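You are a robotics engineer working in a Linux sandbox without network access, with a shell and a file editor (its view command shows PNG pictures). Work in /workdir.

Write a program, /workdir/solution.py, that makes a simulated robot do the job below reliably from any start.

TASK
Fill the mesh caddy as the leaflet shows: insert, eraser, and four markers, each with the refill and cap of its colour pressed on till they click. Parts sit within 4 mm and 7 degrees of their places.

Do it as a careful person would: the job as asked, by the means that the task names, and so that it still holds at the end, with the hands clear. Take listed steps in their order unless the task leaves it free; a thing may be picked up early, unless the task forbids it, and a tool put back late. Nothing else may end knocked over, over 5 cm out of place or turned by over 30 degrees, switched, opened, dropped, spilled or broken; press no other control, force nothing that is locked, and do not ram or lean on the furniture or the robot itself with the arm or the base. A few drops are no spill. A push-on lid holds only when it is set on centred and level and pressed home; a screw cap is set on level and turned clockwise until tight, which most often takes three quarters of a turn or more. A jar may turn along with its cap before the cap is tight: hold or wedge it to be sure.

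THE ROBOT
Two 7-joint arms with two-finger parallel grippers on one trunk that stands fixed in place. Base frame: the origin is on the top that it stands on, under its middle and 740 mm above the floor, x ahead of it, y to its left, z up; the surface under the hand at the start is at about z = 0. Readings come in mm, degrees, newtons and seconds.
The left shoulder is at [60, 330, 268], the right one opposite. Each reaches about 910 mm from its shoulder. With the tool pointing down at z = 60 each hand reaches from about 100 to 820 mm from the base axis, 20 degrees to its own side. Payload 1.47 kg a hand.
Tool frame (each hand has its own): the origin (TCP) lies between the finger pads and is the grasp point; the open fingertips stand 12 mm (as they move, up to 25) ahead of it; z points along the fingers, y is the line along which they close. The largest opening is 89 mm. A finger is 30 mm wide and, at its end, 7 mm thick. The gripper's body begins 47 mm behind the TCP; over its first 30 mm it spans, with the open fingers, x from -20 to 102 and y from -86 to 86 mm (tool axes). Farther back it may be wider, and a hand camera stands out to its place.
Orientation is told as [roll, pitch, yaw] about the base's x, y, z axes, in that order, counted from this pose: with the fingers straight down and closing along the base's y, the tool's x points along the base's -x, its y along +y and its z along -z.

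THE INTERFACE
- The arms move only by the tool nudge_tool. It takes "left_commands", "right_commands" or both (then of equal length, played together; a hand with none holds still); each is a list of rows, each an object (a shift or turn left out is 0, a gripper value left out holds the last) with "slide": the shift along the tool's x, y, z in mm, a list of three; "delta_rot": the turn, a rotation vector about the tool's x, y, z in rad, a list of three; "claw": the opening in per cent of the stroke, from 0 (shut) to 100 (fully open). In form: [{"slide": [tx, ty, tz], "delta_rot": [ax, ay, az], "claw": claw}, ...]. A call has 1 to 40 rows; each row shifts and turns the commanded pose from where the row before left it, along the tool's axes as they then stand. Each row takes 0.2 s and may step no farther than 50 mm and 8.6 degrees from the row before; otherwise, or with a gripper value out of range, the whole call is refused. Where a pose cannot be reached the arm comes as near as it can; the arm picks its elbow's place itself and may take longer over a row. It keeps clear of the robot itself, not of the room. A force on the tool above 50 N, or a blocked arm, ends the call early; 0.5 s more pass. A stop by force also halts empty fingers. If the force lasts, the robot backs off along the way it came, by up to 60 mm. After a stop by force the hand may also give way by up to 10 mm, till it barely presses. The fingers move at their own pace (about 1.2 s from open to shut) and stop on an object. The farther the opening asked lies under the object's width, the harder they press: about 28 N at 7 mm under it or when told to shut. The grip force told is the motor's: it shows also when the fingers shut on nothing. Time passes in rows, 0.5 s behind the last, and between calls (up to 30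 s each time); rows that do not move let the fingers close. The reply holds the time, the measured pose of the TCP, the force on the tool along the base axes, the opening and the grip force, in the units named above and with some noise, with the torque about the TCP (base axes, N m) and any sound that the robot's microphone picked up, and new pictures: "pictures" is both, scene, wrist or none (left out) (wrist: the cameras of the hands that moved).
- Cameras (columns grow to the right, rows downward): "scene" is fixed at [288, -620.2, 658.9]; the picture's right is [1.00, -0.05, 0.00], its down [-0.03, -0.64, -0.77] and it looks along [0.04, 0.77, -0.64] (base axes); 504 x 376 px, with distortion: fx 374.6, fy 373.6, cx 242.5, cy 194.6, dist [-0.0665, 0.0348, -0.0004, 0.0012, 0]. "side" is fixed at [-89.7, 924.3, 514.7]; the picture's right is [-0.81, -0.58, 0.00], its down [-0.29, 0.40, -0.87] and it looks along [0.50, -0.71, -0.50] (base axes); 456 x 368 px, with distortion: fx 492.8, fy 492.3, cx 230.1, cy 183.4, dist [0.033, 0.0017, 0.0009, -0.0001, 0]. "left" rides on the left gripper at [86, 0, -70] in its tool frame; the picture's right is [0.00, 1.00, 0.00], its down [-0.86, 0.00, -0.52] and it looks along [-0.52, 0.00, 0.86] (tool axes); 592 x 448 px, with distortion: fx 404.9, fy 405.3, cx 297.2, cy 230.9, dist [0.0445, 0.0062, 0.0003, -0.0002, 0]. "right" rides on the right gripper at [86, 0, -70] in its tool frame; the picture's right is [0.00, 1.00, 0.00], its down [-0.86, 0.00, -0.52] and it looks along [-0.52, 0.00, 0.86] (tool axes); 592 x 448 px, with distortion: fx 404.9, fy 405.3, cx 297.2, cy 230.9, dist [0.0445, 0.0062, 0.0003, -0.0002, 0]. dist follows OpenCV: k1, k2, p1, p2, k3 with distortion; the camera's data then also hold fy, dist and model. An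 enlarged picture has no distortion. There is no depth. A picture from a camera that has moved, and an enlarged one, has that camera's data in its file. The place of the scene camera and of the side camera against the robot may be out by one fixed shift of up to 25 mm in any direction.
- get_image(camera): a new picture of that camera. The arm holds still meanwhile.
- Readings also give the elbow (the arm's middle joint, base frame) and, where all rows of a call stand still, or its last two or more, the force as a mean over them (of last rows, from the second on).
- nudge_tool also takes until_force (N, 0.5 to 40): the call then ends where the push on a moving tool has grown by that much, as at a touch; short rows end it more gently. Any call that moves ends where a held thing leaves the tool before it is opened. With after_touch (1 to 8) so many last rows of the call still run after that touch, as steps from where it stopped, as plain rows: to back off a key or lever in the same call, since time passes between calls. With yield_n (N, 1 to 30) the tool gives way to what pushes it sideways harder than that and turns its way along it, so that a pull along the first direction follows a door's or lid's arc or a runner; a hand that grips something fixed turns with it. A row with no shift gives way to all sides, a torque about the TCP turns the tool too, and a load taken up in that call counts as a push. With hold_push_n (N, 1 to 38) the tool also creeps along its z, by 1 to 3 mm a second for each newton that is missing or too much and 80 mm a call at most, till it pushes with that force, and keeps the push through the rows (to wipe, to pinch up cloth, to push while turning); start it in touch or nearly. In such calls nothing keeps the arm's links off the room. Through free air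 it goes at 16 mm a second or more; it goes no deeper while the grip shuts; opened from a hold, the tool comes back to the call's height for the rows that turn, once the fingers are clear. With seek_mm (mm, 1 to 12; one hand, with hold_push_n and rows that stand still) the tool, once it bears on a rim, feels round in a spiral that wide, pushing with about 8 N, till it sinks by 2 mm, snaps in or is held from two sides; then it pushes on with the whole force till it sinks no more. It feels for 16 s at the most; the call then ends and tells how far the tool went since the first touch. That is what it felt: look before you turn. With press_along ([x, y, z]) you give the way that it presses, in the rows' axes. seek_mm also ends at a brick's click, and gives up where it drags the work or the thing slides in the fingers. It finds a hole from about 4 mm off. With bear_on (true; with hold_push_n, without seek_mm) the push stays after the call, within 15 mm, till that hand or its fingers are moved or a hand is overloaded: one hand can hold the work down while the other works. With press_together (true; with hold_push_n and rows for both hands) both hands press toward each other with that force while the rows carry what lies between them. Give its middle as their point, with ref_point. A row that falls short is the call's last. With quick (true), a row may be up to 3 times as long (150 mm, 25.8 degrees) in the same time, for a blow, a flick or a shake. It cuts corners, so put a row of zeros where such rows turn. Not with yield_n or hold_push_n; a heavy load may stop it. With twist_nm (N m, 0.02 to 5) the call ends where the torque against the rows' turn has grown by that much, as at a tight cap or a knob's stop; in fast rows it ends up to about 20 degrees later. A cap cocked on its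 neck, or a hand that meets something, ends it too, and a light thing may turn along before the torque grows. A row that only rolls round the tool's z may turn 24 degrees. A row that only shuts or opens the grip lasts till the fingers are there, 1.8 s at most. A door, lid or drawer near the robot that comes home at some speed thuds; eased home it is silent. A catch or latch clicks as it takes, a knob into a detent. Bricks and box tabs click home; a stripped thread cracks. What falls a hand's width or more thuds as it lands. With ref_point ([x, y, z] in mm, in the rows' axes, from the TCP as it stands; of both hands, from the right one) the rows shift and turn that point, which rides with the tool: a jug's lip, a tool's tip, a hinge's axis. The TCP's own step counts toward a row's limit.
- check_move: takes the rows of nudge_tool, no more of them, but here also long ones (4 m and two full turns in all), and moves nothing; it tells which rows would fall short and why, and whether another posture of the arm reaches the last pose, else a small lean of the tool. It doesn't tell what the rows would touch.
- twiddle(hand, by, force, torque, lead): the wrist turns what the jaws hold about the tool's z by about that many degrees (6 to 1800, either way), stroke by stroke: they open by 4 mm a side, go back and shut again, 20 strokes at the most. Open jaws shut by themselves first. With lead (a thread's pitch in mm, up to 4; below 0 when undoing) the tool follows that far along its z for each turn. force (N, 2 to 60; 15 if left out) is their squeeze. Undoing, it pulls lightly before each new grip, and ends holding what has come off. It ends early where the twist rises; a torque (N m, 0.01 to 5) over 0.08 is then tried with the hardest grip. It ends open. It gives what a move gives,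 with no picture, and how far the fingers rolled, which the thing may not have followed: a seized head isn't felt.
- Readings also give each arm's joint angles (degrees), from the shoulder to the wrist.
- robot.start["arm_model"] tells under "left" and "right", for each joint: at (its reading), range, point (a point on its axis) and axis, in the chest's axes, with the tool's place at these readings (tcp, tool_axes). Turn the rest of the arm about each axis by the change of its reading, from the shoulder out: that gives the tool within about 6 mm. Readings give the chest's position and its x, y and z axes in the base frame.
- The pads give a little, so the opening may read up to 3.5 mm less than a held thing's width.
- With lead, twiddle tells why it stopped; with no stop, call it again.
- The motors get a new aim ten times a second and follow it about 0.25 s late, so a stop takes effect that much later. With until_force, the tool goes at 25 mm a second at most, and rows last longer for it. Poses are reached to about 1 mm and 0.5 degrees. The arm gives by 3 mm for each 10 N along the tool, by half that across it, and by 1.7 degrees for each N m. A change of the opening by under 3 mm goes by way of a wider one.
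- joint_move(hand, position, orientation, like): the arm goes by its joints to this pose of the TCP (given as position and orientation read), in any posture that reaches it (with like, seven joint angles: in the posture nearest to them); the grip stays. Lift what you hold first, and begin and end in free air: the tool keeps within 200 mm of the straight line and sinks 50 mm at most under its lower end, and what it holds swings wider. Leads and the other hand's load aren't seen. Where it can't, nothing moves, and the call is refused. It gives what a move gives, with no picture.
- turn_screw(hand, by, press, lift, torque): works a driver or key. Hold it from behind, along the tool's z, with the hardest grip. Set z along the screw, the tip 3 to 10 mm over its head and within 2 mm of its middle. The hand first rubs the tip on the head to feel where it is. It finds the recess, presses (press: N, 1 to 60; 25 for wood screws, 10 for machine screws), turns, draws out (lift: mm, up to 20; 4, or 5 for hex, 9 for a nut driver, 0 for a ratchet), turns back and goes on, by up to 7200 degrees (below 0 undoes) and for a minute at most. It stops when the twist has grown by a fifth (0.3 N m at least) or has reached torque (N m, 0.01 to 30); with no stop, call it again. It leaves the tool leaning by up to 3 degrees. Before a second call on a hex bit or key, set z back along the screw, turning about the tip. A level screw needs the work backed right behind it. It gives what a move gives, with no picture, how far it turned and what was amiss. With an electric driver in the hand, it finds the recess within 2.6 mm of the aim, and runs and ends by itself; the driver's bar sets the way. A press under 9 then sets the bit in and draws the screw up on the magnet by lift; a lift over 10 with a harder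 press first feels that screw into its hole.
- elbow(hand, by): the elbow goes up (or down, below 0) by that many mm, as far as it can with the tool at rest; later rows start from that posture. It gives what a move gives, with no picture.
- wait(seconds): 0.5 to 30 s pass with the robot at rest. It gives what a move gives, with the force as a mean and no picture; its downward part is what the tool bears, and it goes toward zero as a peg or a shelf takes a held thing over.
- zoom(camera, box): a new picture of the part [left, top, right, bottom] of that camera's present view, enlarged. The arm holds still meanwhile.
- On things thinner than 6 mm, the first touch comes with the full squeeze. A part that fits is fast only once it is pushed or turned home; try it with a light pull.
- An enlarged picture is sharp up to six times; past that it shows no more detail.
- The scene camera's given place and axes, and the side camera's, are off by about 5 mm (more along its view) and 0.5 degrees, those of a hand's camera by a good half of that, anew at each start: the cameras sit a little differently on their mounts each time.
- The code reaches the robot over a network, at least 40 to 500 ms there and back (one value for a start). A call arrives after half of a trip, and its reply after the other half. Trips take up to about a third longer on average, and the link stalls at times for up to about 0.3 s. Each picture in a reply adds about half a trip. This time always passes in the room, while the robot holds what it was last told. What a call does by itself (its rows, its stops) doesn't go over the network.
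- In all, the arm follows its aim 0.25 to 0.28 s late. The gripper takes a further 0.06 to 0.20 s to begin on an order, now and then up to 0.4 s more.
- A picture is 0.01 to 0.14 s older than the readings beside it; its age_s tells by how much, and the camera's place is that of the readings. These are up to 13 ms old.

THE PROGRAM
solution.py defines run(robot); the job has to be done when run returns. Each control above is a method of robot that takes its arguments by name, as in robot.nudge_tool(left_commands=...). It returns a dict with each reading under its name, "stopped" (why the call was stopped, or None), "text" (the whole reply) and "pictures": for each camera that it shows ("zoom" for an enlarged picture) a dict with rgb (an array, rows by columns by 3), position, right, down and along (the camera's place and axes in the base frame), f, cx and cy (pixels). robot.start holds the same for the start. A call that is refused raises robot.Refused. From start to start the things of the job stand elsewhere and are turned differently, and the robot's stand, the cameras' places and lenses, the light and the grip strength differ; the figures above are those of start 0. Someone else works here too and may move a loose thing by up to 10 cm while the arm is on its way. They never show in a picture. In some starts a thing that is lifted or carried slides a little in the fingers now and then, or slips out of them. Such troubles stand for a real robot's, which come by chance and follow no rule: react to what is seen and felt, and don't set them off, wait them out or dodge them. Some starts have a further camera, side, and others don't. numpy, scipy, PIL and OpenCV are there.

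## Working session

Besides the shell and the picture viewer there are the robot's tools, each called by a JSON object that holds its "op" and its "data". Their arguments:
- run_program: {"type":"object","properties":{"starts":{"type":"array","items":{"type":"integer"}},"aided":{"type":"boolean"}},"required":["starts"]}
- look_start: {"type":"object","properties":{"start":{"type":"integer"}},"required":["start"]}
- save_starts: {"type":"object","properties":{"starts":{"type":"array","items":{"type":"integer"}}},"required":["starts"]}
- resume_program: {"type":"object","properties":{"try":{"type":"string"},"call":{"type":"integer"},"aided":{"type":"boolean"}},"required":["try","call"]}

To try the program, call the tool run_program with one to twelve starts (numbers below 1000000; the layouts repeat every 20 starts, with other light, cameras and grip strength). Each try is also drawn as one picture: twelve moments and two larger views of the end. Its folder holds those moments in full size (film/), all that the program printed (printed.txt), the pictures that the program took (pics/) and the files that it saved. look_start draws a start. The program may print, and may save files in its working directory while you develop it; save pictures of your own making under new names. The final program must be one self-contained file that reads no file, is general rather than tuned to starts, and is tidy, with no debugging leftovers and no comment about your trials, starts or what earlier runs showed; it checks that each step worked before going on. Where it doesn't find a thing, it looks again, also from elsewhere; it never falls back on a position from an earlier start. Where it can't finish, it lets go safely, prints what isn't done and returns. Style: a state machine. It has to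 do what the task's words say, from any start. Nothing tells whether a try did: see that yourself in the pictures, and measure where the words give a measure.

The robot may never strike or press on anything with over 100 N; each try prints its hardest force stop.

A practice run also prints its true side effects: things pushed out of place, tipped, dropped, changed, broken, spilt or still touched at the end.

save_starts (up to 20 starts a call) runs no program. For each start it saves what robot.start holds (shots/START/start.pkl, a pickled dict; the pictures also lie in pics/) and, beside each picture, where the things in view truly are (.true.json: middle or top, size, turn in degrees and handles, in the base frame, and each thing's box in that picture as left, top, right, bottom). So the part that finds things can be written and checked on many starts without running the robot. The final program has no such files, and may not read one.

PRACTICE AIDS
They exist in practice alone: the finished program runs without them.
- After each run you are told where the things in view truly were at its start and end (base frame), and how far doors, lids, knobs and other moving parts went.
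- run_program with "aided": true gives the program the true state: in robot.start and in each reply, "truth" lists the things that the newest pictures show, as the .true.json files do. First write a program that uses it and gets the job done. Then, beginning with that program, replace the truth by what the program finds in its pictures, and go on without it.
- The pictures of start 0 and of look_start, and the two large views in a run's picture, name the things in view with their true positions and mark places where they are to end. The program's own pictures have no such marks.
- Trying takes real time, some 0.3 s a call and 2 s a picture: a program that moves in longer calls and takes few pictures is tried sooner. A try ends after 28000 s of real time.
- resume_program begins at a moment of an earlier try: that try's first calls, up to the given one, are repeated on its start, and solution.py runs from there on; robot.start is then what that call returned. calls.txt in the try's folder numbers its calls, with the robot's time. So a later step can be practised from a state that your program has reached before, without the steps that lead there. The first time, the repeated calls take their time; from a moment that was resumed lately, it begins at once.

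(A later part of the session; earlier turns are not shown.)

{"op": "run_program", "data": {"starts": [301,302,303,305,307,308,309,310,312,313,316,319], "aided": true}}

```text
start 301: the program ran to its end; ended at 2495 s after 1382 calls; force stops 0; side effects: none; picture: runs/032_start301/film.png
truly, at the start (base frame, mm): mesh caddy middle [361.0, -16.0, 22.0], turned 44.0 degrees; pen insert middle [375.0, -240.0, 26.0], turned 77.0 degrees; board eraser middle [171.0, 399.0, 16.0], turned -180.0 degrees; black marker barrel middle [265.0, 211.0, 10.0], turned 101.0 degrees; red marker barrel middle [324.0, 338.0, 10.0], turned 113.0 degrees; blue marker barrel middle [208.0, 139.0, 10.0], turned 89.0 degrees; green marker barrel middle [398.0, 188.0, 10.0], turned 88.0 degrees; black refill middle [259.0, -274.0, 51.0], turned -82.0 degrees; black pen cap middle [193.0, -274.0, 23.0], turned -93.0 degrees; red refill middle [247.0, -191.0, 51.0], turned -82.0 degrees; red pen cap middle [77.0, -197.0, 23.0], turned 76.0 degrees; blue refill middle [265.0, -315.0, 51.0], turned -82.0 degrees; blue pen cap middle [171.0, 13.0, 23.0], turned 94.0 degrees; green refill middle [253.0, -232.0, 51.0], turned -82.0 degrees; green pen cap middle [389.0, -444.0, 23.0], turned -116.0 degrees; index card box middle [585.0, -440.0, 45.0], turned -95.0 degrees
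truly, at the end (base frame, mm): mesh caddy middle [360.0, -17.0, 22.0], turned 44.0 degrees; pen insert middle [336.0, 6.0, 30.0], turned 45.0 degrees; board eraser middle [468.0, -10.0, 30.0], turned 92.0 degrees; black marker barrel middle [297.0, -32.0, 52.0], turned -150.0 degrees; red marker barrel middle [323.0, -6.0, 52.0], turned -142.0 degrees; blue marker barrel middle [350.0, 19.0, 52.0], turned -35.0 degrees; green marker barrel middle [376.0, 44.0, 52.0], turned -112.0 degrees; black refill middle [297.0, -32.0, 80.0], turned -45.0 degrees; black pen cap middle [297.0, -32.0, 112.0], turned 72.0 degrees; red refill middle [323.0, -6.0, 80.0], turned 36.0 degrees; red pen cap middle [323.0, -6.0, 112.0], turned 34.0 degrees; blue refill middle [350.0, 19.0, 80.0], turned -22.0 degrees; blue pen cap middle [350.0, 19.0, 112.0], turned 80.0 degrees; green refill middle [376.0, 44.0, 80.0], turned -124.0 degrees; green pen cap middle [376.0, 44.0, 112.0], turned -31.0 degrees
Setback: injected drop.
Setback: the insert is not in the caddy.
Setback: injected drop.
Setback: the blue barrel is not in the insert.
Setback: injected drop.
Setback: the red refill is not in the red barrel.
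Setback: the green cap is not where it was.
Setback: injected drop.
Setback: the red cap is not in the red barrel.
Setback: injected drop.
Setback: the eraser is not in the caddy.
Setback: the eraser is not where it was.
Setback: the eraser is not where it was.
Setback: the eraser is not where it was.
Setback: the eraser is not where it was.
Setback: the eraser is not where it was.
Setback: the eraser is not where it was.
Setback: the eraser is not where it was.
Not done: eraser.

start 302: the program ran to its end; ended at 2468 s after 1360 calls; force stops 0; side effects: none; picture: runs/032_start302/film.png
truly, at the start (base frame, mm): mesh caddy middle [327.0, -63.0, 22.0], turned 105.0 degrees; pen insert middle [429.0, -272.0, 26.0], turned -87.0 degrees; board eraser middle [452.0, 212.0, 16.0], turned 138.0 degrees; black marker barrel middle [285.0, 154.0, 10.0], turned 89.0 degrees; red marker barrel middle [336.0, 327.0, 10.0], turned 112.0 degrees; blue marker barrel middle [280.0, 94.0, 10.0], turned 109.0 degrees; green marker barrel middle [297.0, 244.0, 10.0], turned 101.0 degrees; black refill middle [341.0, -279.0, 51.0], turned -84.0 degrees; black pen cap middle [171.0, -326.0, 11.0], turned 74.0 degrees; red refill middle [332.0, -195.0, 51.0], turned -84.0 degrees; red pen cap middle [425.0, -455.0, 23.0], turned -133.0 degrees; blue refill middle [345.0, -321.0, 51.0], turned -84.0 degrees; blue pen cap middle [201.0, -261.0, 23.0], turned 118.0 degrees; green refill middle [337.0, -237.0, 51.0], turned -84.0 degrees; green pen cap middle [135.0, -88.0, 23.0], turned -128.0 degrees; refill rack middle [339.0, -258.0, 18.0], turned -84.0 degrees
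truly, at the end (base frame, mm): mesh caddy middle [327.0, -63.0, 22.0], turned 105.0 degrees; pen insert middle [295.0, -71.0, 30.0], turned -75.0 degrees; board eraser middle [354.0, -55.0, 20.0], turned 105.0 degrees; black marker barrel middle [308.0, -124.0, 52.0], turned 85.0 degrees; red marker barrel middle [299.0, -88.0, 52.0], turned -103.0 degrees; blue marker barrel middle [290.0, -53.0, 52.0], turned -106.0 degrees; green marker barrel middle [281.0, -19.0, 52.0], turned -99.0 degrees; black refill middle [308.0, -124.0, 80.0], turned -54.0 degrees; black pen cap middle [308.0, -124.0, 112.0], turned 150.0 degrees; red refill middle [299.0, -88.0, 80.0], turned -67.0 degrees; red pen cap middle [299.0, -88.0, 112.0], turned -132.0 degrees; blue refill middle [290.0, -53.0, 80.0], turned -76.0 degrees; blue pen cap middle [290.0, -53.0, 112.0], turned 16.0 degrees; green refill middle [281.0, -19.0, 80.0], turned -84.0 degrees; green pen cap middle [281.0, -19.0, 112.0], turned 76.0 degrees
Setback: injected drop.
Setback: the insert is not in the caddy.
Setback: injected drop.
Setback: the black barrel is not in the insert.
Setback: injected drop.
Setback: the green refill is not in the green barrel.
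Setback: injected drop.
Setback: the green cap is not in the green barrel.
Setback: the right arm finds no way to the work.
Setback: injected drop.
Setback: the eraser is not in the caddy.
The caddy is filled.

start 303: the program ran to its end; ended at 1007 s after 456 calls; force stops 0; side effects: none; picture: runs/032_start303/film.png
truly, at the start (base frame, mm): mesh caddy middle [351.0, -39.0, 22.0], turned 89.0 degrees; pen insert middle [492.0, -247.0, 26.0], turned -91.0 degrees; board eraser middle [468.0, 170.0, 16.0], turned 68.0 degrees; black marker barrel middle [352.0, 218.0, 10.0], turned 83.0 degrees; red marker barrel middle [320.0, 345.0, 10.0], turned 81.0 degrees; blue marker barrel middle [268.0, 95.0, 10.0], turned 113.0 degrees; green marker barrel middle [222.0, 212.0, 10.0], turned 68.0 degrees; black refill middle [348.0, -300.0, 51.0], turned -95.0 degrees; black pen cap middle [171.0, -387.0, 23.0], turned -178.0 degrees; red refill middle [355.0, -216.0, 51.0], turned -95.0 degrees; red pen cap middle [183.0, 4.0, 23.0], turned 138.0 degrees; blue refill middle [345.0, -342.0, 51.0], turned -95.0 degrees; blue pen cap middle [220.0, -280.0, 23.0], turned -97.0 degrees; green refill middle [352.0, -258.0, 51.0], turned -95.0 degrees; green pen cap middle [248.0, -106.0, 23.0], turned -172.0 degrees; refill rack middle [350.0, -279.0, 18.0], turned -95.0 degrees
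truly, at the end (base frame, mm): mesh caddy middle [351.0, -39.0, 22.0], turned 89.0 degrees; pen insert middle [402.0, -48.0, 41.0], turned -105.0 degrees; board eraser middle [468.0, 170.0, 16.0], turned 68.0 degrees; black marker barrel middle [352.0, 218.0, 10.0], turned 83.0 degrees; red marker barrel middle [320.0, 345.0, 10.0], turned 81.0 degrees; blue marker barrel middle [268.0, 95.0, 10.0], turned 113.0 degrees; green marker barrel middle [222.0, 212.0, 10.0], turned 68.0 degrees; black refill middle [348.0, -300.0, 51.0], turned -95.0 degrees; black pen cap middle [171.0, -387.0, 23.0], turned -178.0 degrees; red refill middle [355.0, -216.0, 51.0], turned -95.0 degrees; red pen cap middle [183.0, 4.0, 23.0], turned 138.0 degrees; blue refill middle [345.0, -342.0, 51.0], turned -95.0 degrees; blue pen cap middle [220.0, -280.0, 23.0], turned -97.0 degrees; green refill middle [352.0, -258.0, 51.0], turned -95.0 degrees; green pen cap middle [248.0, -106.0, 23.0], turned -172.0 degrees
Setback: injected drop.
Setback: the caddy is not where it was.
Setback: the caddy is not where it was.
Setback: the caddy is not where it was.
Setback: the caddy is not where it was.
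Setback: the caddy is not where it was.
Setback: the caddy is not where it was.
Setback: the caddy is not where it was.
Setback: the caddy is not where it was.
Not done: insert, black barrel, red barrel, blue barrel, green barrel, black refill, red refill, blue refill, green refill, black cap, red cap, blue cap, green cap, eraser.

start 305: the program ran to its end; ended at 2882 s after 1443 calls; force stops 0; side effects: none; picture: runs/032_start305/film.png
truly, at the start (base frame, mm): mesh caddy middle [430.0, 103.0, 22.0], turned -69.0 degrees; pen insert middle [235.0, 140.0, 26.0], turned -153.0 degrees; board eraser middle [511.0, 359.0, 16.0], turned 32.0 degrees; black marker barrel middle [445.0, 258.0, 10.0], turned 102.0 degrees; red marker barrel middle [289.0, 448.0, 10.0], turned 105.0 degrees; blue marker barrel middle [278.0, 271.0, 10.0], turned 96.0 degrees; green marker barrel middle [237.0, 351.0, 10.0], turned 110.0 degrees; black refill middle [343.0, -172.0, 51.0], turned -94.0 degrees; black pen cap middle [127.0, -212.0, 23.0], turned -37.0 degrees; red refill middle [349.0, -88.0, 51.0], turned -94.0 degrees; red pen cap middle [485.0, -167.0, 23.0], turned -36.0 degrees; blue refill middle [340.0, -214.0, 51.0], turned -94.0 degrees; blue pen cap middle [164.0, -113.0, 23.0], turned -2.0 degrees; green refill middle [346.0, -130.0, 51.0], turned -94.0 degrees; green pen cap middle [439.0, -94.0, 23.0], turned -90.0 degrees; leaflet middle [643.0, 27.0, 133.0], turned -89.0 degrees
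truly, at the end (base frame, mm): mesh caddy middle [430.0, 103.0, 22.0], turned -69.0 degrees; pen insert middle [460.0, 114.0, 30.0], turned 110.0 degrees; board eraser middle [511.0, 359.0, 16.0], turned 32.0 degrees; black marker barrel middle [442.0, 165.0, 52.0], turned 0.0 degrees; red marker barrel middle [454.0, 132.0, 52.0], turned -86.0 degrees; blue marker barrel middle [467.0, 96.0, 52.0], turned -85.0 degrees; green marker barrel middle [479.0, 64.0, 52.0], turned 81.0 degrees; black refill middle [442.0, 165.0, 80.0], turned -66.0 degrees; black pen cap middle [442.0, 165.0, 112.0], turned 62.0 degrees; red refill middle [454.0, 132.0, 80.0], turned -76.0 degrees; red pen cap middle [454.0, 132.0, 112.0], turned -15.0 degrees; blue refill middle [467.0, 96.0, 80.0], turned 96.0 degrees; blue pen cap middle [409.0, 123.0, 15.0], turned 21.0 degrees; green refill middle [479.0, 64.0, 80.0], turned -67.0 degrees; green pen cap middle [479.0, 64.0, 112.0], turned -69.0 degrees
Setback: injected drop.
Setback: the insert is not in the caddy.
Setback: the insert is not where it was.
Setback: injected drop.
Setback: the black barrel is not in the insert.
Setback: injected drop.
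Setback: the blue refill is not in the blue barrel.
Setback: the blue refill is not home in the blue barrel.
Setback: injected drop.
Setback: the blue cap is not in the blue barrel.
Setback: there is no way to take and seat the blue cap.
Setback: there is no way to take and seat the blue cap.
Setback: there is no way to take and seat the blue cap.
Setback: there is no way to take and seat the blue cap.
Setback: there is no way to take and seat the blue cap.
Setback: there is no way to take and seat the blue cap.
Setback: there is no way to take and seat the blue cap.
Setback: there is no way to take and seat the blue cap.
Setback: there is no way to take and seat the blue cap.
Not done: blue cap, eraser.

start 307: the program ran to its end; ended at 2112 s after 1329 calls; force stops 0; side effects: none; picture: runs/032_start307/film.png
truly, at the start (base frame, mm): mesh caddy middle [278.0, 17.0, 22.0], turned 61.0 degrees; pen insert middle [296.0, -175.0, 26.0], turned 167.0 degrees; board eraser middle [577.0, 242.0, 16.0], turned -101.0 degrees; black marker barrel middle [218.0, 220.0, 10.0], turned 97.0 degrees; red marker barrel middle [319.0, 345.0, 10.0], turned 108.0 degrees; blue marker barrel middle [367.0, 193.0, 10.0], turned 90.0 degrees; green marker barrel middle [417.0, 286.0, 10.0], turned 92.0 degrees; black refill middle [424.0, -254.0, 51.0], turned -98.0 degrees; black pen cap middle [466.0, -78.0, 23.0], turned 25.0 degrees; red refill middle [435.0, -171.0, 51.0], turned -98.0 degrees; red pen cap middle [404.0, 11.0, 23.0], turned 148.0 degrees; blue refill middle [418.0, -296.0, 51.0], turned -98.0 degrees; blue pen cap middle [128.0, -241.0, 23.0], turned -94.0 degrees; green refill middle [430.0, -213.0, 51.0], turned -98.0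 degrees; green pen cap middle [262.0, -312.0, 23.0], turned -155.0 degrees; refill rack middle [427.0, -234.0, 18.0], turned -98.0 degrees
truly, at the end (base frame, mm): mesh caddy middle [277.0, 16.0, 22.0], turned 61.0 degrees; pen insert middle [248.0, 31.0, 30.0], turned -119.0 degrees; board eraser middle [577.0, 242.0, 16.0], turned -101.0 degrees; black marker barrel middle [222.0, -15.0, 52.0], turned 166.0 degrees; red marker barrel middle [240.0, 16.0, 52.0], turned -90.0 degrees; blue marker barrel middle [257.0, 47.0, 52.0], turned -134.0 degrees; green marker barrel middle [274.0, 78.0, 52.0], turned -134.0 degrees; black refill middle [222.0, -15.0, 80.0], turned -45.0 degrees; black pen cap middle [222.0, -15.0, 112.0], turned 25.0 degrees; red refill middle [240.0, 16.0, 80.0], turned -43.0 degrees; red pen cap middle [240.0, 16.0, 112.0], turned 123.0 degrees; blue refill middle [257.0, 47.0, 80.0], turned -119.0 degrees; blue pen cap middle [305.0, -16.0, 15.0], turned 170.0 degrees; green refill middle [274.0, 78.0, 80.0], turned -36.0 degrees; green pen cap middle [274.0, 78.0, 112.0], turned -99.0 degrees
Setback: the views of the right camera do not agree.
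Setback: injected drop.
Setback: the insert is not in the caddy.
Setback: injected drop.
Setback: the red barrel is not in the insert.
Setback: injected drop.
Setback: the green refill is not in the green barrel.
Setback: injected drop.
Setback: the blue cap is not in the blue barrel.
Setback: there is no way to take and seat the blue cap.
Setback: there is no way to take and seat the blue cap.
Setback: there is no way to take and seat the blue cap.
Setback: there is no way to take and seat the blue cap.
Setback: there is no way to take and seat the blue cap.
Setback: there is no way to take and seat the blue cap.
Setback: there is no way to take and seat the blue cap.
Setback: there is no way to take and seat the blue cap.
Setback: there is no way to take and seat the blue cap.
Not done: blue cap, eraser.

start 308: the program ran to its end; ended at 2238 s after 1285 calls; force stops 0; side effects: none; picture: runs/032_start308/film.png
truly, at the start (base frame, mm): mesh caddy middle [399.0, -167.0, 22.0], turned 170.0 degrees; pen insert middle [226.0, -508.0, 26.0], turned 130.0 degrees; board eraser middle [479.0, 223.0, 16.0], turned -152.0 degrees; black marker barrel middle [392.0, 114.0, 10.0], turned 81.0 degrees; red marker barrel middle [297.0, 225.0, 10.0], turned 85.0 degrees; blue marker barrel middle [214.0, -25.0, 10.0], turned 115.0 degrees; green marker barrel middle [238.0, 144.0, 10.0], turned 107.0 degrees; black refill middle [407.0, -413.0, 51.0], turned -85.0 degrees; black pen cap middle [367.0, -20.0, 23.0], turned 155.0 degrees; red refill middle [399.0, -329.0, 51.0], turned -85.0 degrees; red pen cap middle [322.0, -410.0, 23.0], turned 78.0 degrees; blue refill middle [411.0, -455.0, 51.0], turned -85.0 degrees; blue pen cap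 middle [438.0, 51.0, 23.0], turned 91.0 degrees; green refill middle [403.0, -371.0, 51.0], turned -85.0 degrees; green pen cap middle [479.0, -320.0, 23.0], turned -37.0 degrees; leaflet middle [625.0, -168.0, 133.0], turned -93.0 degrees
truly, at the end (base frame, mm): mesh caddy middle [399.0, -167.0, 22.0], turned 170.0 degrees; pen insert middle [393.0, -200.0, 30.0], turned 171.0 degrees; board eraser middle [404.0, -141.0, 20.0], turned 170.0 degrees; black marker barrel middle [447.0, -208.0, 52.0], turned -85.0 degrees; red marker barrel middle [412.0, -202.0, 52.0], turned 6.0 degrees; blue marker barrel middle [377.0, -197.0, 52.0], turned -24.0 degrees; green marker barrel middle [341.0, -190.0, 52.0], turned -10.0 degrees; black refill middle [447.0, -208.0, 80.0], turned 140.0 degrees; black pen cap middle [447.0, -208.0, 112.0], turned 143.0 degrees; red refill middle [412.0, -202.0, 80.0], turned 2.0 degrees; red pen cap middle [412.0, -202.0, 112.0], turned 67.0 degrees; blue refill middle [377.0, -197.0, 80.0], turned -41.0 degrees; blue pen cap middle [377.0, -197.0, 112.0], turned 65.0 degrees; green refill middle [341.0, -190.0, 80.0], turned -55.0 degrees; green pen cap middle [341.0, -190.0, 112.0], turned -121.0 degrees
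Setback: injected drop.
Setback: the green cap is not where it was.
Setback: the insert is not in the caddy.
Setback: injected drop.
Setback: the red refill is not where it was.
Setback: the red barrel is not in the insert.
Setback: injected drop.
Setback: the black refill is not in the black barrel.
Setback: the red refill is not where it was.
Setback: injected drop.
Setback: the green cap is not in the green barrel.
Setback: injected drop.
Setback: the eraser is not in the caddy.
The caddy is filled.

start 309: the program ran to its end; ended at 1355 s after 741 calls; force stops 0; side effects: none; picture: runs/032_start309/film.png
truly, at the start (base frame, mm): mesh caddy middle [198.0, -78.0, 22.0], turned 5.0 degrees; pen insert middle [453.0, -219.0, 26.0], turned -113.0 degrees; board eraser middle [461.0, 317.0, 16.0], turned -176.0 degrees; black marker barrel middle [379.0, 215.0, 10.0], turned 100.0 degrees; red marker barrel middle [197.0, 314.0, 10.0], turned 115.0 degrees; blue marker barrel middle [327.0, 154.0, 10.0], turned 80.0 degrees; green marker barrel middle [206.0, 227.0, 10.0], turned 82.0 degrees; black refill middle [340.0, -280.0, 51.0], turned -68.0 degrees; black pen cap middle [336.0, -31.0, 23.0], turned -54.0 degrees; red refill middle [309.0, -202.0, 51.0], turned -68.0 degrees; red pen cap middle [416.0, 59.0, 23.0], turned -161.0 degrees; blue refill middle [356.0, -319.0, 51.0], turned -68.0 degrees; blue pen cap middle [243.0, 73.0, 23.0], turned -11.0 degrees; green refill middle [324.0, -241.0, 51.0], turned -68.0 degrees; green pen cap middle [241.0, -311.0, 23.0], turned -100.0 degrees; refill rack middle [332.0, -261.0, 18.0], turned -68.0 degrees
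truly, at the end (base frame, mm): mesh caddy middle [198.0, -78.0, 22.0], turned 5.0 degrees; pen insert middle [196.0, -45.0, 30.0], turned -175.0 degrees; board eraser middle [461.0, 317.0, 16.0], turned -176.0 degrees; black marker barrel middle [379.0, 215.0, 10.0], turned 100.0 degrees; red marker barrel middle [191.0, -34.0, 104.0], turned -168.0 degrees; blue marker barrel middle [213.0, -43.0, 52.0], turned -40.0 degrees; green marker barrel middle [249.0, -42.0, 52.0], turned -114.0 degrees; black refill middle [340.0, -280.0, 51.0], turned -68.0 degrees; black pen cap middle [336.0, -31.0, 23.0], turned -54.0 degrees; red refill middle [309.0, -202.0, 51.0], turned -68.0 degrees; red pen cap middle [416.0, 59.0, 23.0], turned -161.0 degrees; blue refill middle [356.0, -319.0, 51.0], turned -68.0 degrees; blue pen cap middle [243.0, 73.0, 23.0], turned -11.0 degrees; green refill middle [324.0, -241.0, 51.0], turned -68.0 degrees; green pen cap middle [241.0, -311.0, 23.0], turned -100.0 degrees
Setback: injected drop.
Setback: the insert is not in the caddy.
Setback: injected drop.
Setback: the black cap is not where it was.
Setback: the red barrel is not in the insert.
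Setback: the red barrel is nowhere to be seen.
Setback: the red barrel is nowhere to be seen.
Setback: the red barrel is nowhere to be seen.
Setback: the red barrel is nowhere to be seen.
Setback: the red barrel is nowhere to be seen.
Setback: the red barrel is nowhere to be seen.
Not done: black barrel, red barrel, black refill, red refill, blue refill, green refill, black cap, red cap, blue cap, green cap, eraser.

start 310: the program ran to its end; ended at 2408 s after 1426 calls; force stops 0; side effects: none; picture: runs/032_start310/film.png
truly, at the start (base frame, mm): mesh caddy middle [381.0, -21.0, 22.0], turned 108.0 degrees; pen insert middle [454.0, -236.0, 26.0], turned 91.0 degrees; board eraser middle [443.0, 256.0, 16.0], turned 108.0 degrees; black marker barrel middle [307.0, 213.0, 10.0], turned 73.0 degrees; red marker barrel middle [251.0, 339.0, 10.0], turned 72.0 degrees; blue marker barrel middle [189.0, 20.0, 10.0], turned 100.0 degrees; green marker barrel middle [335.0, 274.0, 10.0], turned 93.0 degrees; black refill middle [366.0, -316.0, 51.0], turned -84.0 degrees; black pen cap middle [210.0, -371.0, 23.0], turned -168.0 degrees; red refill middle [357.0, -232.0, 51.0], turned -84.0 degrees; red pen cap middle [142.0, -72.0, 23.0], turned -95.0 degrees; blue refill middle [371.0, -358.0, 51.0], turned -84.0 degrees; blue pen cap middle [252.0, 159.0, 23.0], turned -6.0 degrees; green refill middle [362.0, -274.0, 51.0], turned -84.0 degrees; green pen cap middle [223.0, -121.0, 23.0], turned -170.0 degrees; leaflet middle [629.0, 9.0, 133.0], turned -96.0 degrees
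truly, at the end (base frame, mm): mesh caddy middle [382.0, -20.0, 22.0], turned 109.0 degrees; pen insert middle [351.0, -31.0, 30.0], turned 109.0 degrees; board eraser middle [410.0, -14.0, 20.0], turned 109.0 degrees; black marker barrel middle [369.0, -82.0, 52.0], turned 44.0 degrees; red marker barrel middle [357.0, -49.0, 52.0], turned -89.0 degrees; blue marker barrel middle [345.0, -13.0, 52.0], turned -86.0 degrees; green marker barrel middle [333.0, 19.0, 52.0], turned -101.0 degrees; black refill middle [369.0, -82.0, 80.0], turned -26.0 degrees; black pen cap middle [369.0, -82.0, 112.0], turned -148.0 degrees; red refill middle [357.0, -49.0, 80.0], turned -55.0 degrees; red pen cap middle [357.0, -49.0, 112.0], turned -180.0 degrees; blue refill middle [345.0, -13.0, 80.0], turned -71.0 degrees; blue pen cap middle [345.0, -13.0, 112.0], turned 12.0 degrees; green refill middle [333.0, 19.0, 80.0], turned -70.0 degrees; green pen cap middle [333.0, 19.0, 112.0], turned -134.0 degrees
Setback: injected drop.
Setback: the insert is not in the caddy.
Setback: injected drop.
Setback: the black barrel is not in the insert.
Setback: the black barrel is not where it was.
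Setback: the black barrel is nowhere to be seen.
Setback: the black barrel is nowhere to be seen.
Setback: injected drop.
Setback: the black refill is not in the black barrel.
Setback: the black refill is nowhere to be seen.
Setback: injected drop.
Setback: the black cap is not in the black barrel.
Setback: injected drop.
Setback: the eraser is not in the caddy.
Setback: the eraser is not home in the caddy.
Setback: there is no way to take and seat the eraser.
Setback: there is no way to take and seat the eraser.
Setback: there is no way to take and seat the eraser.
Setback: there is no way to take and seat the eraser.
Setback: there is no way to take and seat the eraser.
Setback: there is no way to take and seat the eraser.
Not done: eraser.

start 312: the program ran to its end; ended at 2562 s after 1599 calls; force stops 0; side effects: none; picture: runs/032_start312/film.png
truly, at the start (base frame, mm): mesh caddy middle [355.0, 30.0, 22.0], turned -152.0 degrees; pen insert middle [75.0, -155.0, 26.0], turned -91.0 degrees; board eraser middle [370.0, 426.0, 16.0], turned -6.0 degrees; black marker barrel middle [332.0, 208.0, 10.0], turned 98.0 degrees; red marker barrel middle [239.0, 339.0, 10.0], turned 112.0 degrees; blue marker barrel middle [371.0, 160.0, 10.0], turned 88.0 degrees; green marker barrel middle [451.0, 288.0, 10.0], turned 90.0 degrees; black refill middle [269.0, -229.0, 51.0], turned -88.0 degrees; black pen cap middle [443.0, -126.0, 23.0], turned 18.0 degrees; red refill middle [266.0, -145.0, 51.0], turned -88.0 degrees; red pen cap middle [394.0, -124.0, 23.0], turned -89.0 degrees; blue refill middle [271.0, -271.0, 51.0], turned -88.0 degrees; blue pen cap middle [161.0, 144.0, 23.0], turned -31.0 degrees; green refill middle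 [268.0, -187.0, 51.0], turned -88.0 degrees; green pen cap middle [190.0, -265.0, 23.0], turned -131.0 degrees; leaflet middle [614.0, -11.0, 133.0], turned -90.0 degrees
truly, at the end (base frame, mm): mesh caddy middle [355.0, 29.0, 22.0], turned -152.0 degrees; pen insert middle [371.0, -1.0, 30.0], turned 28.0 degrees; board eraser middle [562.0, -554.0, 16.0], turned -22.0 degrees; black marker barrel middle [418.0, 26.0, 52.0], turned 72.0 degrees; red marker barrel middle [386.0, 9.0, 52.0], turned -42.0 degrees; blue marker barrel middle [355.0, -8.0, 52.0], turned 44.0 degrees; green marker barrel middle [322.0, -27.0, 52.0], turned 28.0 degrees; black refill middle [418.0, 26.0, 80.0], turned -153.0 degrees; black pen cap middle [418.0, 26.0, 112.0], turned 24.0 degrees; red refill middle [386.0, 9.0, 80.0], turned -90.0 degrees; red pen cap middle [386.0, 9.0, 112.0], turned 179.0 degrees; blue refill middle [355.0, -8.0, 80.0], turned -169.0 degrees; blue pen cap middle [355.0, -8.0, 112.0], turned -108.0 degrees; green refill middle [322.0, -27.0, 80.0], turned -149.0 degrees; green pen cap middle [322.0, -27.0, 112.0], turned 32.0 degrees
Setback: the insert is not where it was.
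Setback: a move of the right hand ended early.
Setback: the insert is not in the caddy.
Setback: injected drop.
Setback: the insert is not in the caddy.
Setback: injected drop.
Setback: the red barrel is not in the insert.
Setback: injected drop.
Setback: the blue refill is not in the blue barrel.
Setback: injected drop.
Setback: the red cap is not in the red barrel.
Setback: injected drop.
Setback: the eraser is not in the caddy.
Setback: a move of the left hand ended early.
Setback: the eraser is not in the caddy.
Setback: the left arm finds no way to the work.
Setback: the left arm finds no way to the work.
Setback: the caddy is not where it was.
Setback: the right arm was stopped on its way.
Setback: the eraser is not in the caddy.
Not done: eraser.

start 313: the program ran to its end; ended at 2196 s after 1279 calls; force stops 0; side effects: none; picture: runs/032_start313/film.png
truly, at the start (base frame, mm): mesh caddy middle [248.0, -62.0, 22.0], turned 144.0 degrees; pen insert middle [383.0, -311.0, 26.0], turned 104.0 degrees; board eraser middle [413.0, 256.0, 16.0], turned 135.0 degrees; black marker barrel middle [174.0, 153.0, 10.0], turned 87.0 degrees; red marker barrel middle [394.0, 138.0, 10.0], turned 58.0 degrees; blue marker barrel middle [273.0, 63.0, 10.0], turned 90.0 degrees; green marker barrel middle [178.0, 233.0, 10.0], turned 106.0 degrees; black refill middle [210.0, -333.0, 51.0], turned -75.0 degrees; black pen cap middle [342.0, -473.0, 23.0], turned 67.0 degrees; red refill middle [189.0, -251.0, 51.0], turned -75.0 degrees; red pen cap middle [85.0, 17.0, 23.0], turned -155.0 degrees; blue refill middle [221.0, -373.0, 51.0], turned -75.0 degrees; blue pen cap middle [437.0, -111.0, 23.0], turned -59.0 degrees; green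 refill middle [199.0, -292.0, 51.0], turned -75.0 degrees; green pen cap middle [430.0, -188.0, 23.0], turned -21.0 degrees; leaflet middle [586.0, -78.0, 133.0], turned -95.0 degrees
truly, at the end (base frame, mm): mesh caddy middle [248.0, -62.0, 22.0], turned 144.0 degrees; pen insert middle [228.0, -88.0, 30.0], turned 144.0 degrees; board eraser middle [265.0, -38.0, 20.0], turned 144.0 degrees; black marker barrel middle [272.0, -121.0, 52.0], turned 9.0 degrees; red marker barrel middle [244.0, -99.0, 52.0], turned 166.0 degrees; blue marker barrel middle [214.0, -78.0, 52.0], turned 24.0 degrees; green marker barrel middle [186.0, -57.0, 52.0], turned -87.0 degrees; black refill middle [272.0, -121.0, 80.0], turned -66.0 degrees; black pen cap middle [272.0, -121.0, 112.0], turned 16.0 degrees; red refill middle [244.0, -99.0, 80.0], turned -127.0 degrees; red pen cap middle [244.0, -99.0, 112.0], turned -84.0 degrees; blue refill middle [214.0, -78.0, 80.0], turned -95.0 degrees; blue pen cap middle [214.0, -78.0, 112.0], turned -35.0 degrees; green refill middle [186.0, -57.0, 80.0], turned -20.0 degrees; green pen cap middle [186.0, -57.0, 112.0], turned 34.0 degrees
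Setback: injected drop.
Setback: the insert is not in the caddy.
Setback: injected drop.
Setback: the red barrel is not in the insert.
Setback: injected drop.
Setback: the green refill is not in the green barrel.
Setback: injected drop.
Setback: the red cap is not in the red barrel.
Setback: injected drop.
Setback: the eraser is not in the caddy.
The caddy is filled.

start 316: the program ran to its end; ended at 2341 s after 1367 calls; force stops 0; side effects: none; picture: runs/032_start316/film.png
truly, at the start (base frame, mm): mesh caddy middle [151.0, -139.0, 22.0], turned -147.0 degrees; pen insert middle [387.0, -363.0, 26.0], turned -73.0 degrees; board eraser middle [383.0, -189.0, 16.0], turned 142.0 degrees; black marker barrel middle [308.0, 60.0, 10.0], turned 106.0 degrees; red marker barrel middle [330.0, 194.0, 10.0], turned 84.0 degrees; blue marker barrel middle [348.0, -27.0, 10.0], turned 84.0 degrees; green marker barrel middle [165.0, 15.0, 10.0], turned 94.0 degrees; black refill middle [255.0, -386.0, 51.0], turned -75.0 degrees; black pen cap middle [65.0, -442.0, 23.0], turned -73.0 degrees; red refill middle [233.0, -304.0, 51.0], turned -75.0 degrees; red pen cap middle [330.0, -98.0, 23.0], turned 139.0 degrees; blue refill middle [266.0, -426.0, 51.0], turned -75.0 degrees; blue pen cap middle [174.0, -362.0, 23.0], turned 27.0 degrees; green refill middle [244.0, -345.0, 51.0], turned -75.0 degrees; green pen cap middle [446.0, -543.0, 23.0], turned -62.0 degrees; leaflet middle [584.0, -187.0, 133.0], turned -93.0 degrees
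truly, at the end (base frame, mm): mesh caddy middle [151.0, -140.0, 22.0], turned -147.0 degrees; pen insert middle [167.0, -168.0, 30.0], turned 33.0 degrees; board eraser middle [137.0, -114.0, 20.0], turned 32.0 degrees; black marker barrel middle [213.0, -138.0, 52.0], turned -163.0 degrees; red marker barrel middle [182.0, -157.0, 52.0], turned -163.0 degrees; blue marker barrel middle [153.0, -177.0, 52.0], turned 109.0 degrees; green marker barrel middle [122.0, -196.0, 52.0], turned -178.0 degrees; black refill middle [213.0, -138.0, 80.0], turned 17.0 degrees; black pen cap middle [213.0, -138.0, 112.0], turned 48.0 degrees; red refill middle [182.0, -157.0, 80.0], turned -72.0 degrees; red pen cap middle [182.0, -157.0, 112.0], turned 127.0 degrees; blue refill middle [153.0, -177.0, 80.0], turned -12.0 degrees; blue pen cap middle [153.0, -177.0, 112.0], turned 75.0 degrees; green refill middle [122.0, -196.0, 80.0], turned -87.0 degrees; green pen cap middle [122.0, -196.0, 112.0], turned 95.0 degrees
Setback: injected drop.
Setback: the insert is not in the caddy.
Setback: the right hand met something on its way down.
Setback: injected drop.
Setback: the blue barrel is not in the insert.
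Setback: injected drop.
Setback: the green refill is not in the green barrel.
Setback: injected drop.
Setback: the blue cap is not in the blue barrel.
Setback: the green cap is not where it was.
Setback: injected drop.
Setback: the eraser is not in the caddy.
The caddy is filled.

start 319: the program ran to its end; ended at 3354 s after 1748 calls; force stops 0; side effects: none; picture: runs/032_start319/film.png
truly, at the start (base frame, mm): mesh caddy middle [340.0, 25.0, 22.0], turned 33.0 degrees; pen insert middle [470.0, -328.0, 26.0], turned -57.0 degrees; board eraser middle [479.0, 426.0, 16.0], turned -107.0 degrees; black marker barrel middle [368.0, 252.0, 10.0], turned 97.0 degrees; red marker barrel middle [337.0, 418.0, 10.0], turned 78.0 degrees; blue marker barrel middle [268.0, 185.0, 10.0], turned 93.0 degrees; green marker barrel middle [284.0, 324.0, 10.0], turned 85.0 degrees; black refill middle [342.0, -261.0, 51.0], turned -99.0 degrees; black pen cap middle [178.0, -31.0, 23.0], turned 134.0 degrees; red refill middle [356.0, -178.0, 51.0], turned -99.0 degrees; red pen cap middle [79.0, -188.0, 23.0], turned 135.0 degrees; blue refill middle [336.0, -302.0, 51.0], turned -99.0 degrees; blue pen cap middle [267.0, -261.0, 23.0], turned 73.0 degrees; green refill middle [349.0, -219.0, 51.0], turned -99.0 degrees; green pen cap middle [259.0, -132.0, 23.0], turned 170.0 degrees; refill rack middle [346.0, -240.0, 18.0], turned -99.0 degrees
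truly, at the end (base frame, mm): mesh caddy middle [340.0, 25.0, 22.0], turned 33.0 degrees; pen insert middle [323.0, 52.0, 30.0], turned 34.0 degrees; board eraser middle [299.0, 219.0, 55.0], turned -179.0 degrees; black marker barrel middle [278.0, 23.0, 52.0], turned 124.0 degrees; red marker barrel middle [307.0, 42.0, 52.0], turned -150.0 degrees; blue marker barrel middle [338.0, 62.0, 52.0], turned 80.0 degrees; green marker barrel middle [368.0, 82.0, 52.0], turned 155.0 degrees; black refill middle [278.0, 23.0, 80.0], turned -72.0 degrees; black pen cap middle [278.0, 23.0, 112.0], turned 106.0 degrees; red refill middle [307.0, 42.0, 80.0], turned 18.0 degrees; red pen cap middle [307.0, 42.0, 112.0], turned 109.0 degrees; blue refill middle [338.0, 62.0, 80.0], turned 33.0 degrees; blue pen cap middle [338.0, 62.0, 112.0], turned -166.0 degrees; green refill middle [368.0, 82.0, 80.0], turned -147.0 degrees; green pen cap middle [368.0, 82.0, 112.0], turned 160.0 degrees
Setback: the right arm was stopped on its way.
Setback: the insert is not in the caddy.
Setback: injected drop.
Setback: the red barrel is not in the insert.
Setback: injected drop.
Setback: the red refill is not in the red barrel.
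Setback: injected drop.
Setback: the blue cap is not in the blue barrel.
Setback: injected drop.
Setback: the eraser is not in the caddy.
Setback: a move of the left hand ended early.
Setback: the eraser is not in the caddy.
Setback: a move of the left hand ended early.
Setback: the eraser is not in the caddy.
Setback: the left arm finds no way to the work.
Setback: the left arm finds no way to the work.
Setback: the left arm finds no way to the work.
Not done: eraser.
```

```bash
cd /workdir
grep -h -c DROP runs/032_start*/log.txt | tr '\n' ' '; echo; sed -n '1,45p' runs/032_start303/log.txt | cut -c1-170
```

```text
5 5 1 4 4 5 2 5 5 5 5 4 
#0 t=0.0 r=0 survey 
    search 6 unknown []
#22 t=38.8 r=83 choose 
#22 t=38.8 r=86 calibrate insert right w=88.9 F=[-0.3,-0.5,-0.8]
    #23 ODD joint_move 17.6s from [70.0,-48.0,2.0,142.0,-19.0,79.0,74.0] like [-1.0,-9.0,0.0,125.0,-0.0,71.0,67.0] got [-1.0,-8.0,0.0,125.0,-0.0,71.0,67.0]
    v12 review moved insert ERR[1.7,-2.1,0.0] yaw 0.2 tilt 0 -> ERR[0.8,0.7,0.0] yaw 0.3 tilt 0
    v12 review moved red refill ERR[1.6,-2.6,-0.2] tilt 0.0/0 -> ERR[0.9,0.6,-0.2] tilt 0.0/0
    v12 review moved blue refill ERR[1.2,-1.8,-0.2] tilt 0.0/0 -> ERR[0.5,0.4,-0.2] tilt 0.0/0
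    v12 review moved black refill ERR[1.6,-2.4,-0.2] tilt 0.0/0 -> ERR[1.1,0.6,-0.2] tilt 0.0/0
    v12 review moved green cap ERR[-3.2,2.8,-0.5] tilt 0.0/0 -> ERR[1.3,0.8,-0.5] tilt 0.0/0
    v12 review moved caddy ERR[2.2,-1.9,0.7] yaw 0.2 tilt 0 -> ERR[1.4,0.8,0.7] yaw -0.2 tilt 0
    v12 review moved red cap ERR[-2.2,0.3,-0.5] tilt 0.0/0 -> ERR[1.1,0.5,-0.5] tilt 0.0/0
    mount right [-2.87,-0.66,0.06,-0.13,0.07,-0.03] ERR[0.7,-0.1,-0.0] yaw 0.2 tilt 0
#52 t=97.9 r=121 choose insert right w=88.9 F=[0.2,0.2,0.0]
#52 t=97.9 r=123 measure insert right w=88.9 F=[0.2,0.2,0.0]
    v15 review moved blue barrel ERR[1.4,-1.1,0.3] tilt 90.0/90 -> ERR[0.0,0.4,0.3] tilt 90.0/90
    v15 refine caddy [0.86,1.00] [351.6,-38.8,22.7] ERR[0.6,0.2,0.7] yaw -0.3 tilt 0
#61 t=115.6 r=136 approach insert right w=88.9 F=[-0.3,-0.2,0.1]
    v17 refine insert [1.00,1.00] [492.7,-247.2,26.0] ERR[0.7,-0.2,0.0] yaw 0.3 tilt 0
#69 t=134.2 r=146 grip insert right w=56.1 F=[0.8,-0.2,0.3]
    settle [0.4,-0.3,0.3]
#73 t=143.2 r=150 lift insert right w=46.0 F=[-0.2,-0.1,1.1] lean=-0
#75 t=147.4 r=154 carry insert right w=46.0 F=[-0.2,0.1,-0.2]
    DROP insert f=0.90 at [341.0,-51.0,177.0]
    #77 nudge_tool t=151.3 stopped=None heard=thud
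  TROUBLE injected drop
#78 t=153.2 r=158 recover insert right w=0.2 F=[-0.2,-0.3,0.2]
#78 t=153.2 r=158 choose insert right w=0.2 F=[-0.2,-0.3,0.2]
#78 t=153.2 r=158 revisit insert right w=0.2 F=[-0.2,-0.3,0.2]
    v19 gone ['caddy']
    search 1 unknown ['caddy']
  TROUBLE the caddy is not where it was
#85 t=164.4 r=180 recover insert right w=88.2 F=[0.2,-0.6,0.7]
#86 t=172.0 r=183 survey insert right w=56.3 F=[0.1,0.3,0.2]
    search 6 unknown ['caddy']
    #109 ODD joint_move 18.2s from [70.0,-48.0,2.0,143.0,-19.0,79.0,74.0] like [73.0,-65.0,0.0,149.0,-11.0,92.0,72.0] got [69.0,-65.0,2.0,150.0,-10.0,91.0,70.0]
    v29 review moved blue cap ERR[1.7,-2.3,-0.5] tilt 0.0/0 -> ERR[0.6,0.7,-0.5] tilt 0.0/0
    search 10 unknown ['caddy']
    #124 ODD joint_move 23.2s from [-71.0,-60.0,-2.0,149.0,14.0,91.0,-72.0] like [34.0,2.0,0.0,92.0,6.0,94.0,-146.0] got [27.0,2.0,7.0,92.0,5.0,94.0,-146.0]
    v30 review moved eraser ERR[-5.7,4.2,-0.0] yaw 0.9 tilt 0 -> ERR[-0.9,1.0,-0.0] yaw 0.6 tilt 0
    v30 review moved rack  -> 
    #136 ODD joint_move 2.7s from [-9.0,-8.0,-3.0,98.0,-3.0,88.0,-122.0] like [34.0,2.0,0.0,92.0,6.0,94.0,-146.0] got [15.0,2.0,19.0,92.0,5.0,94.0,-146.0]
    search 16 unknown []
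#144 t=310.9 r=475 choose insert right w=88.8 F=[0.4,-0.3,-0.4]
#144 t=310.9 r=475 revisit insert right w=88.8 F=[0.4,-0.3,-0.4]
```

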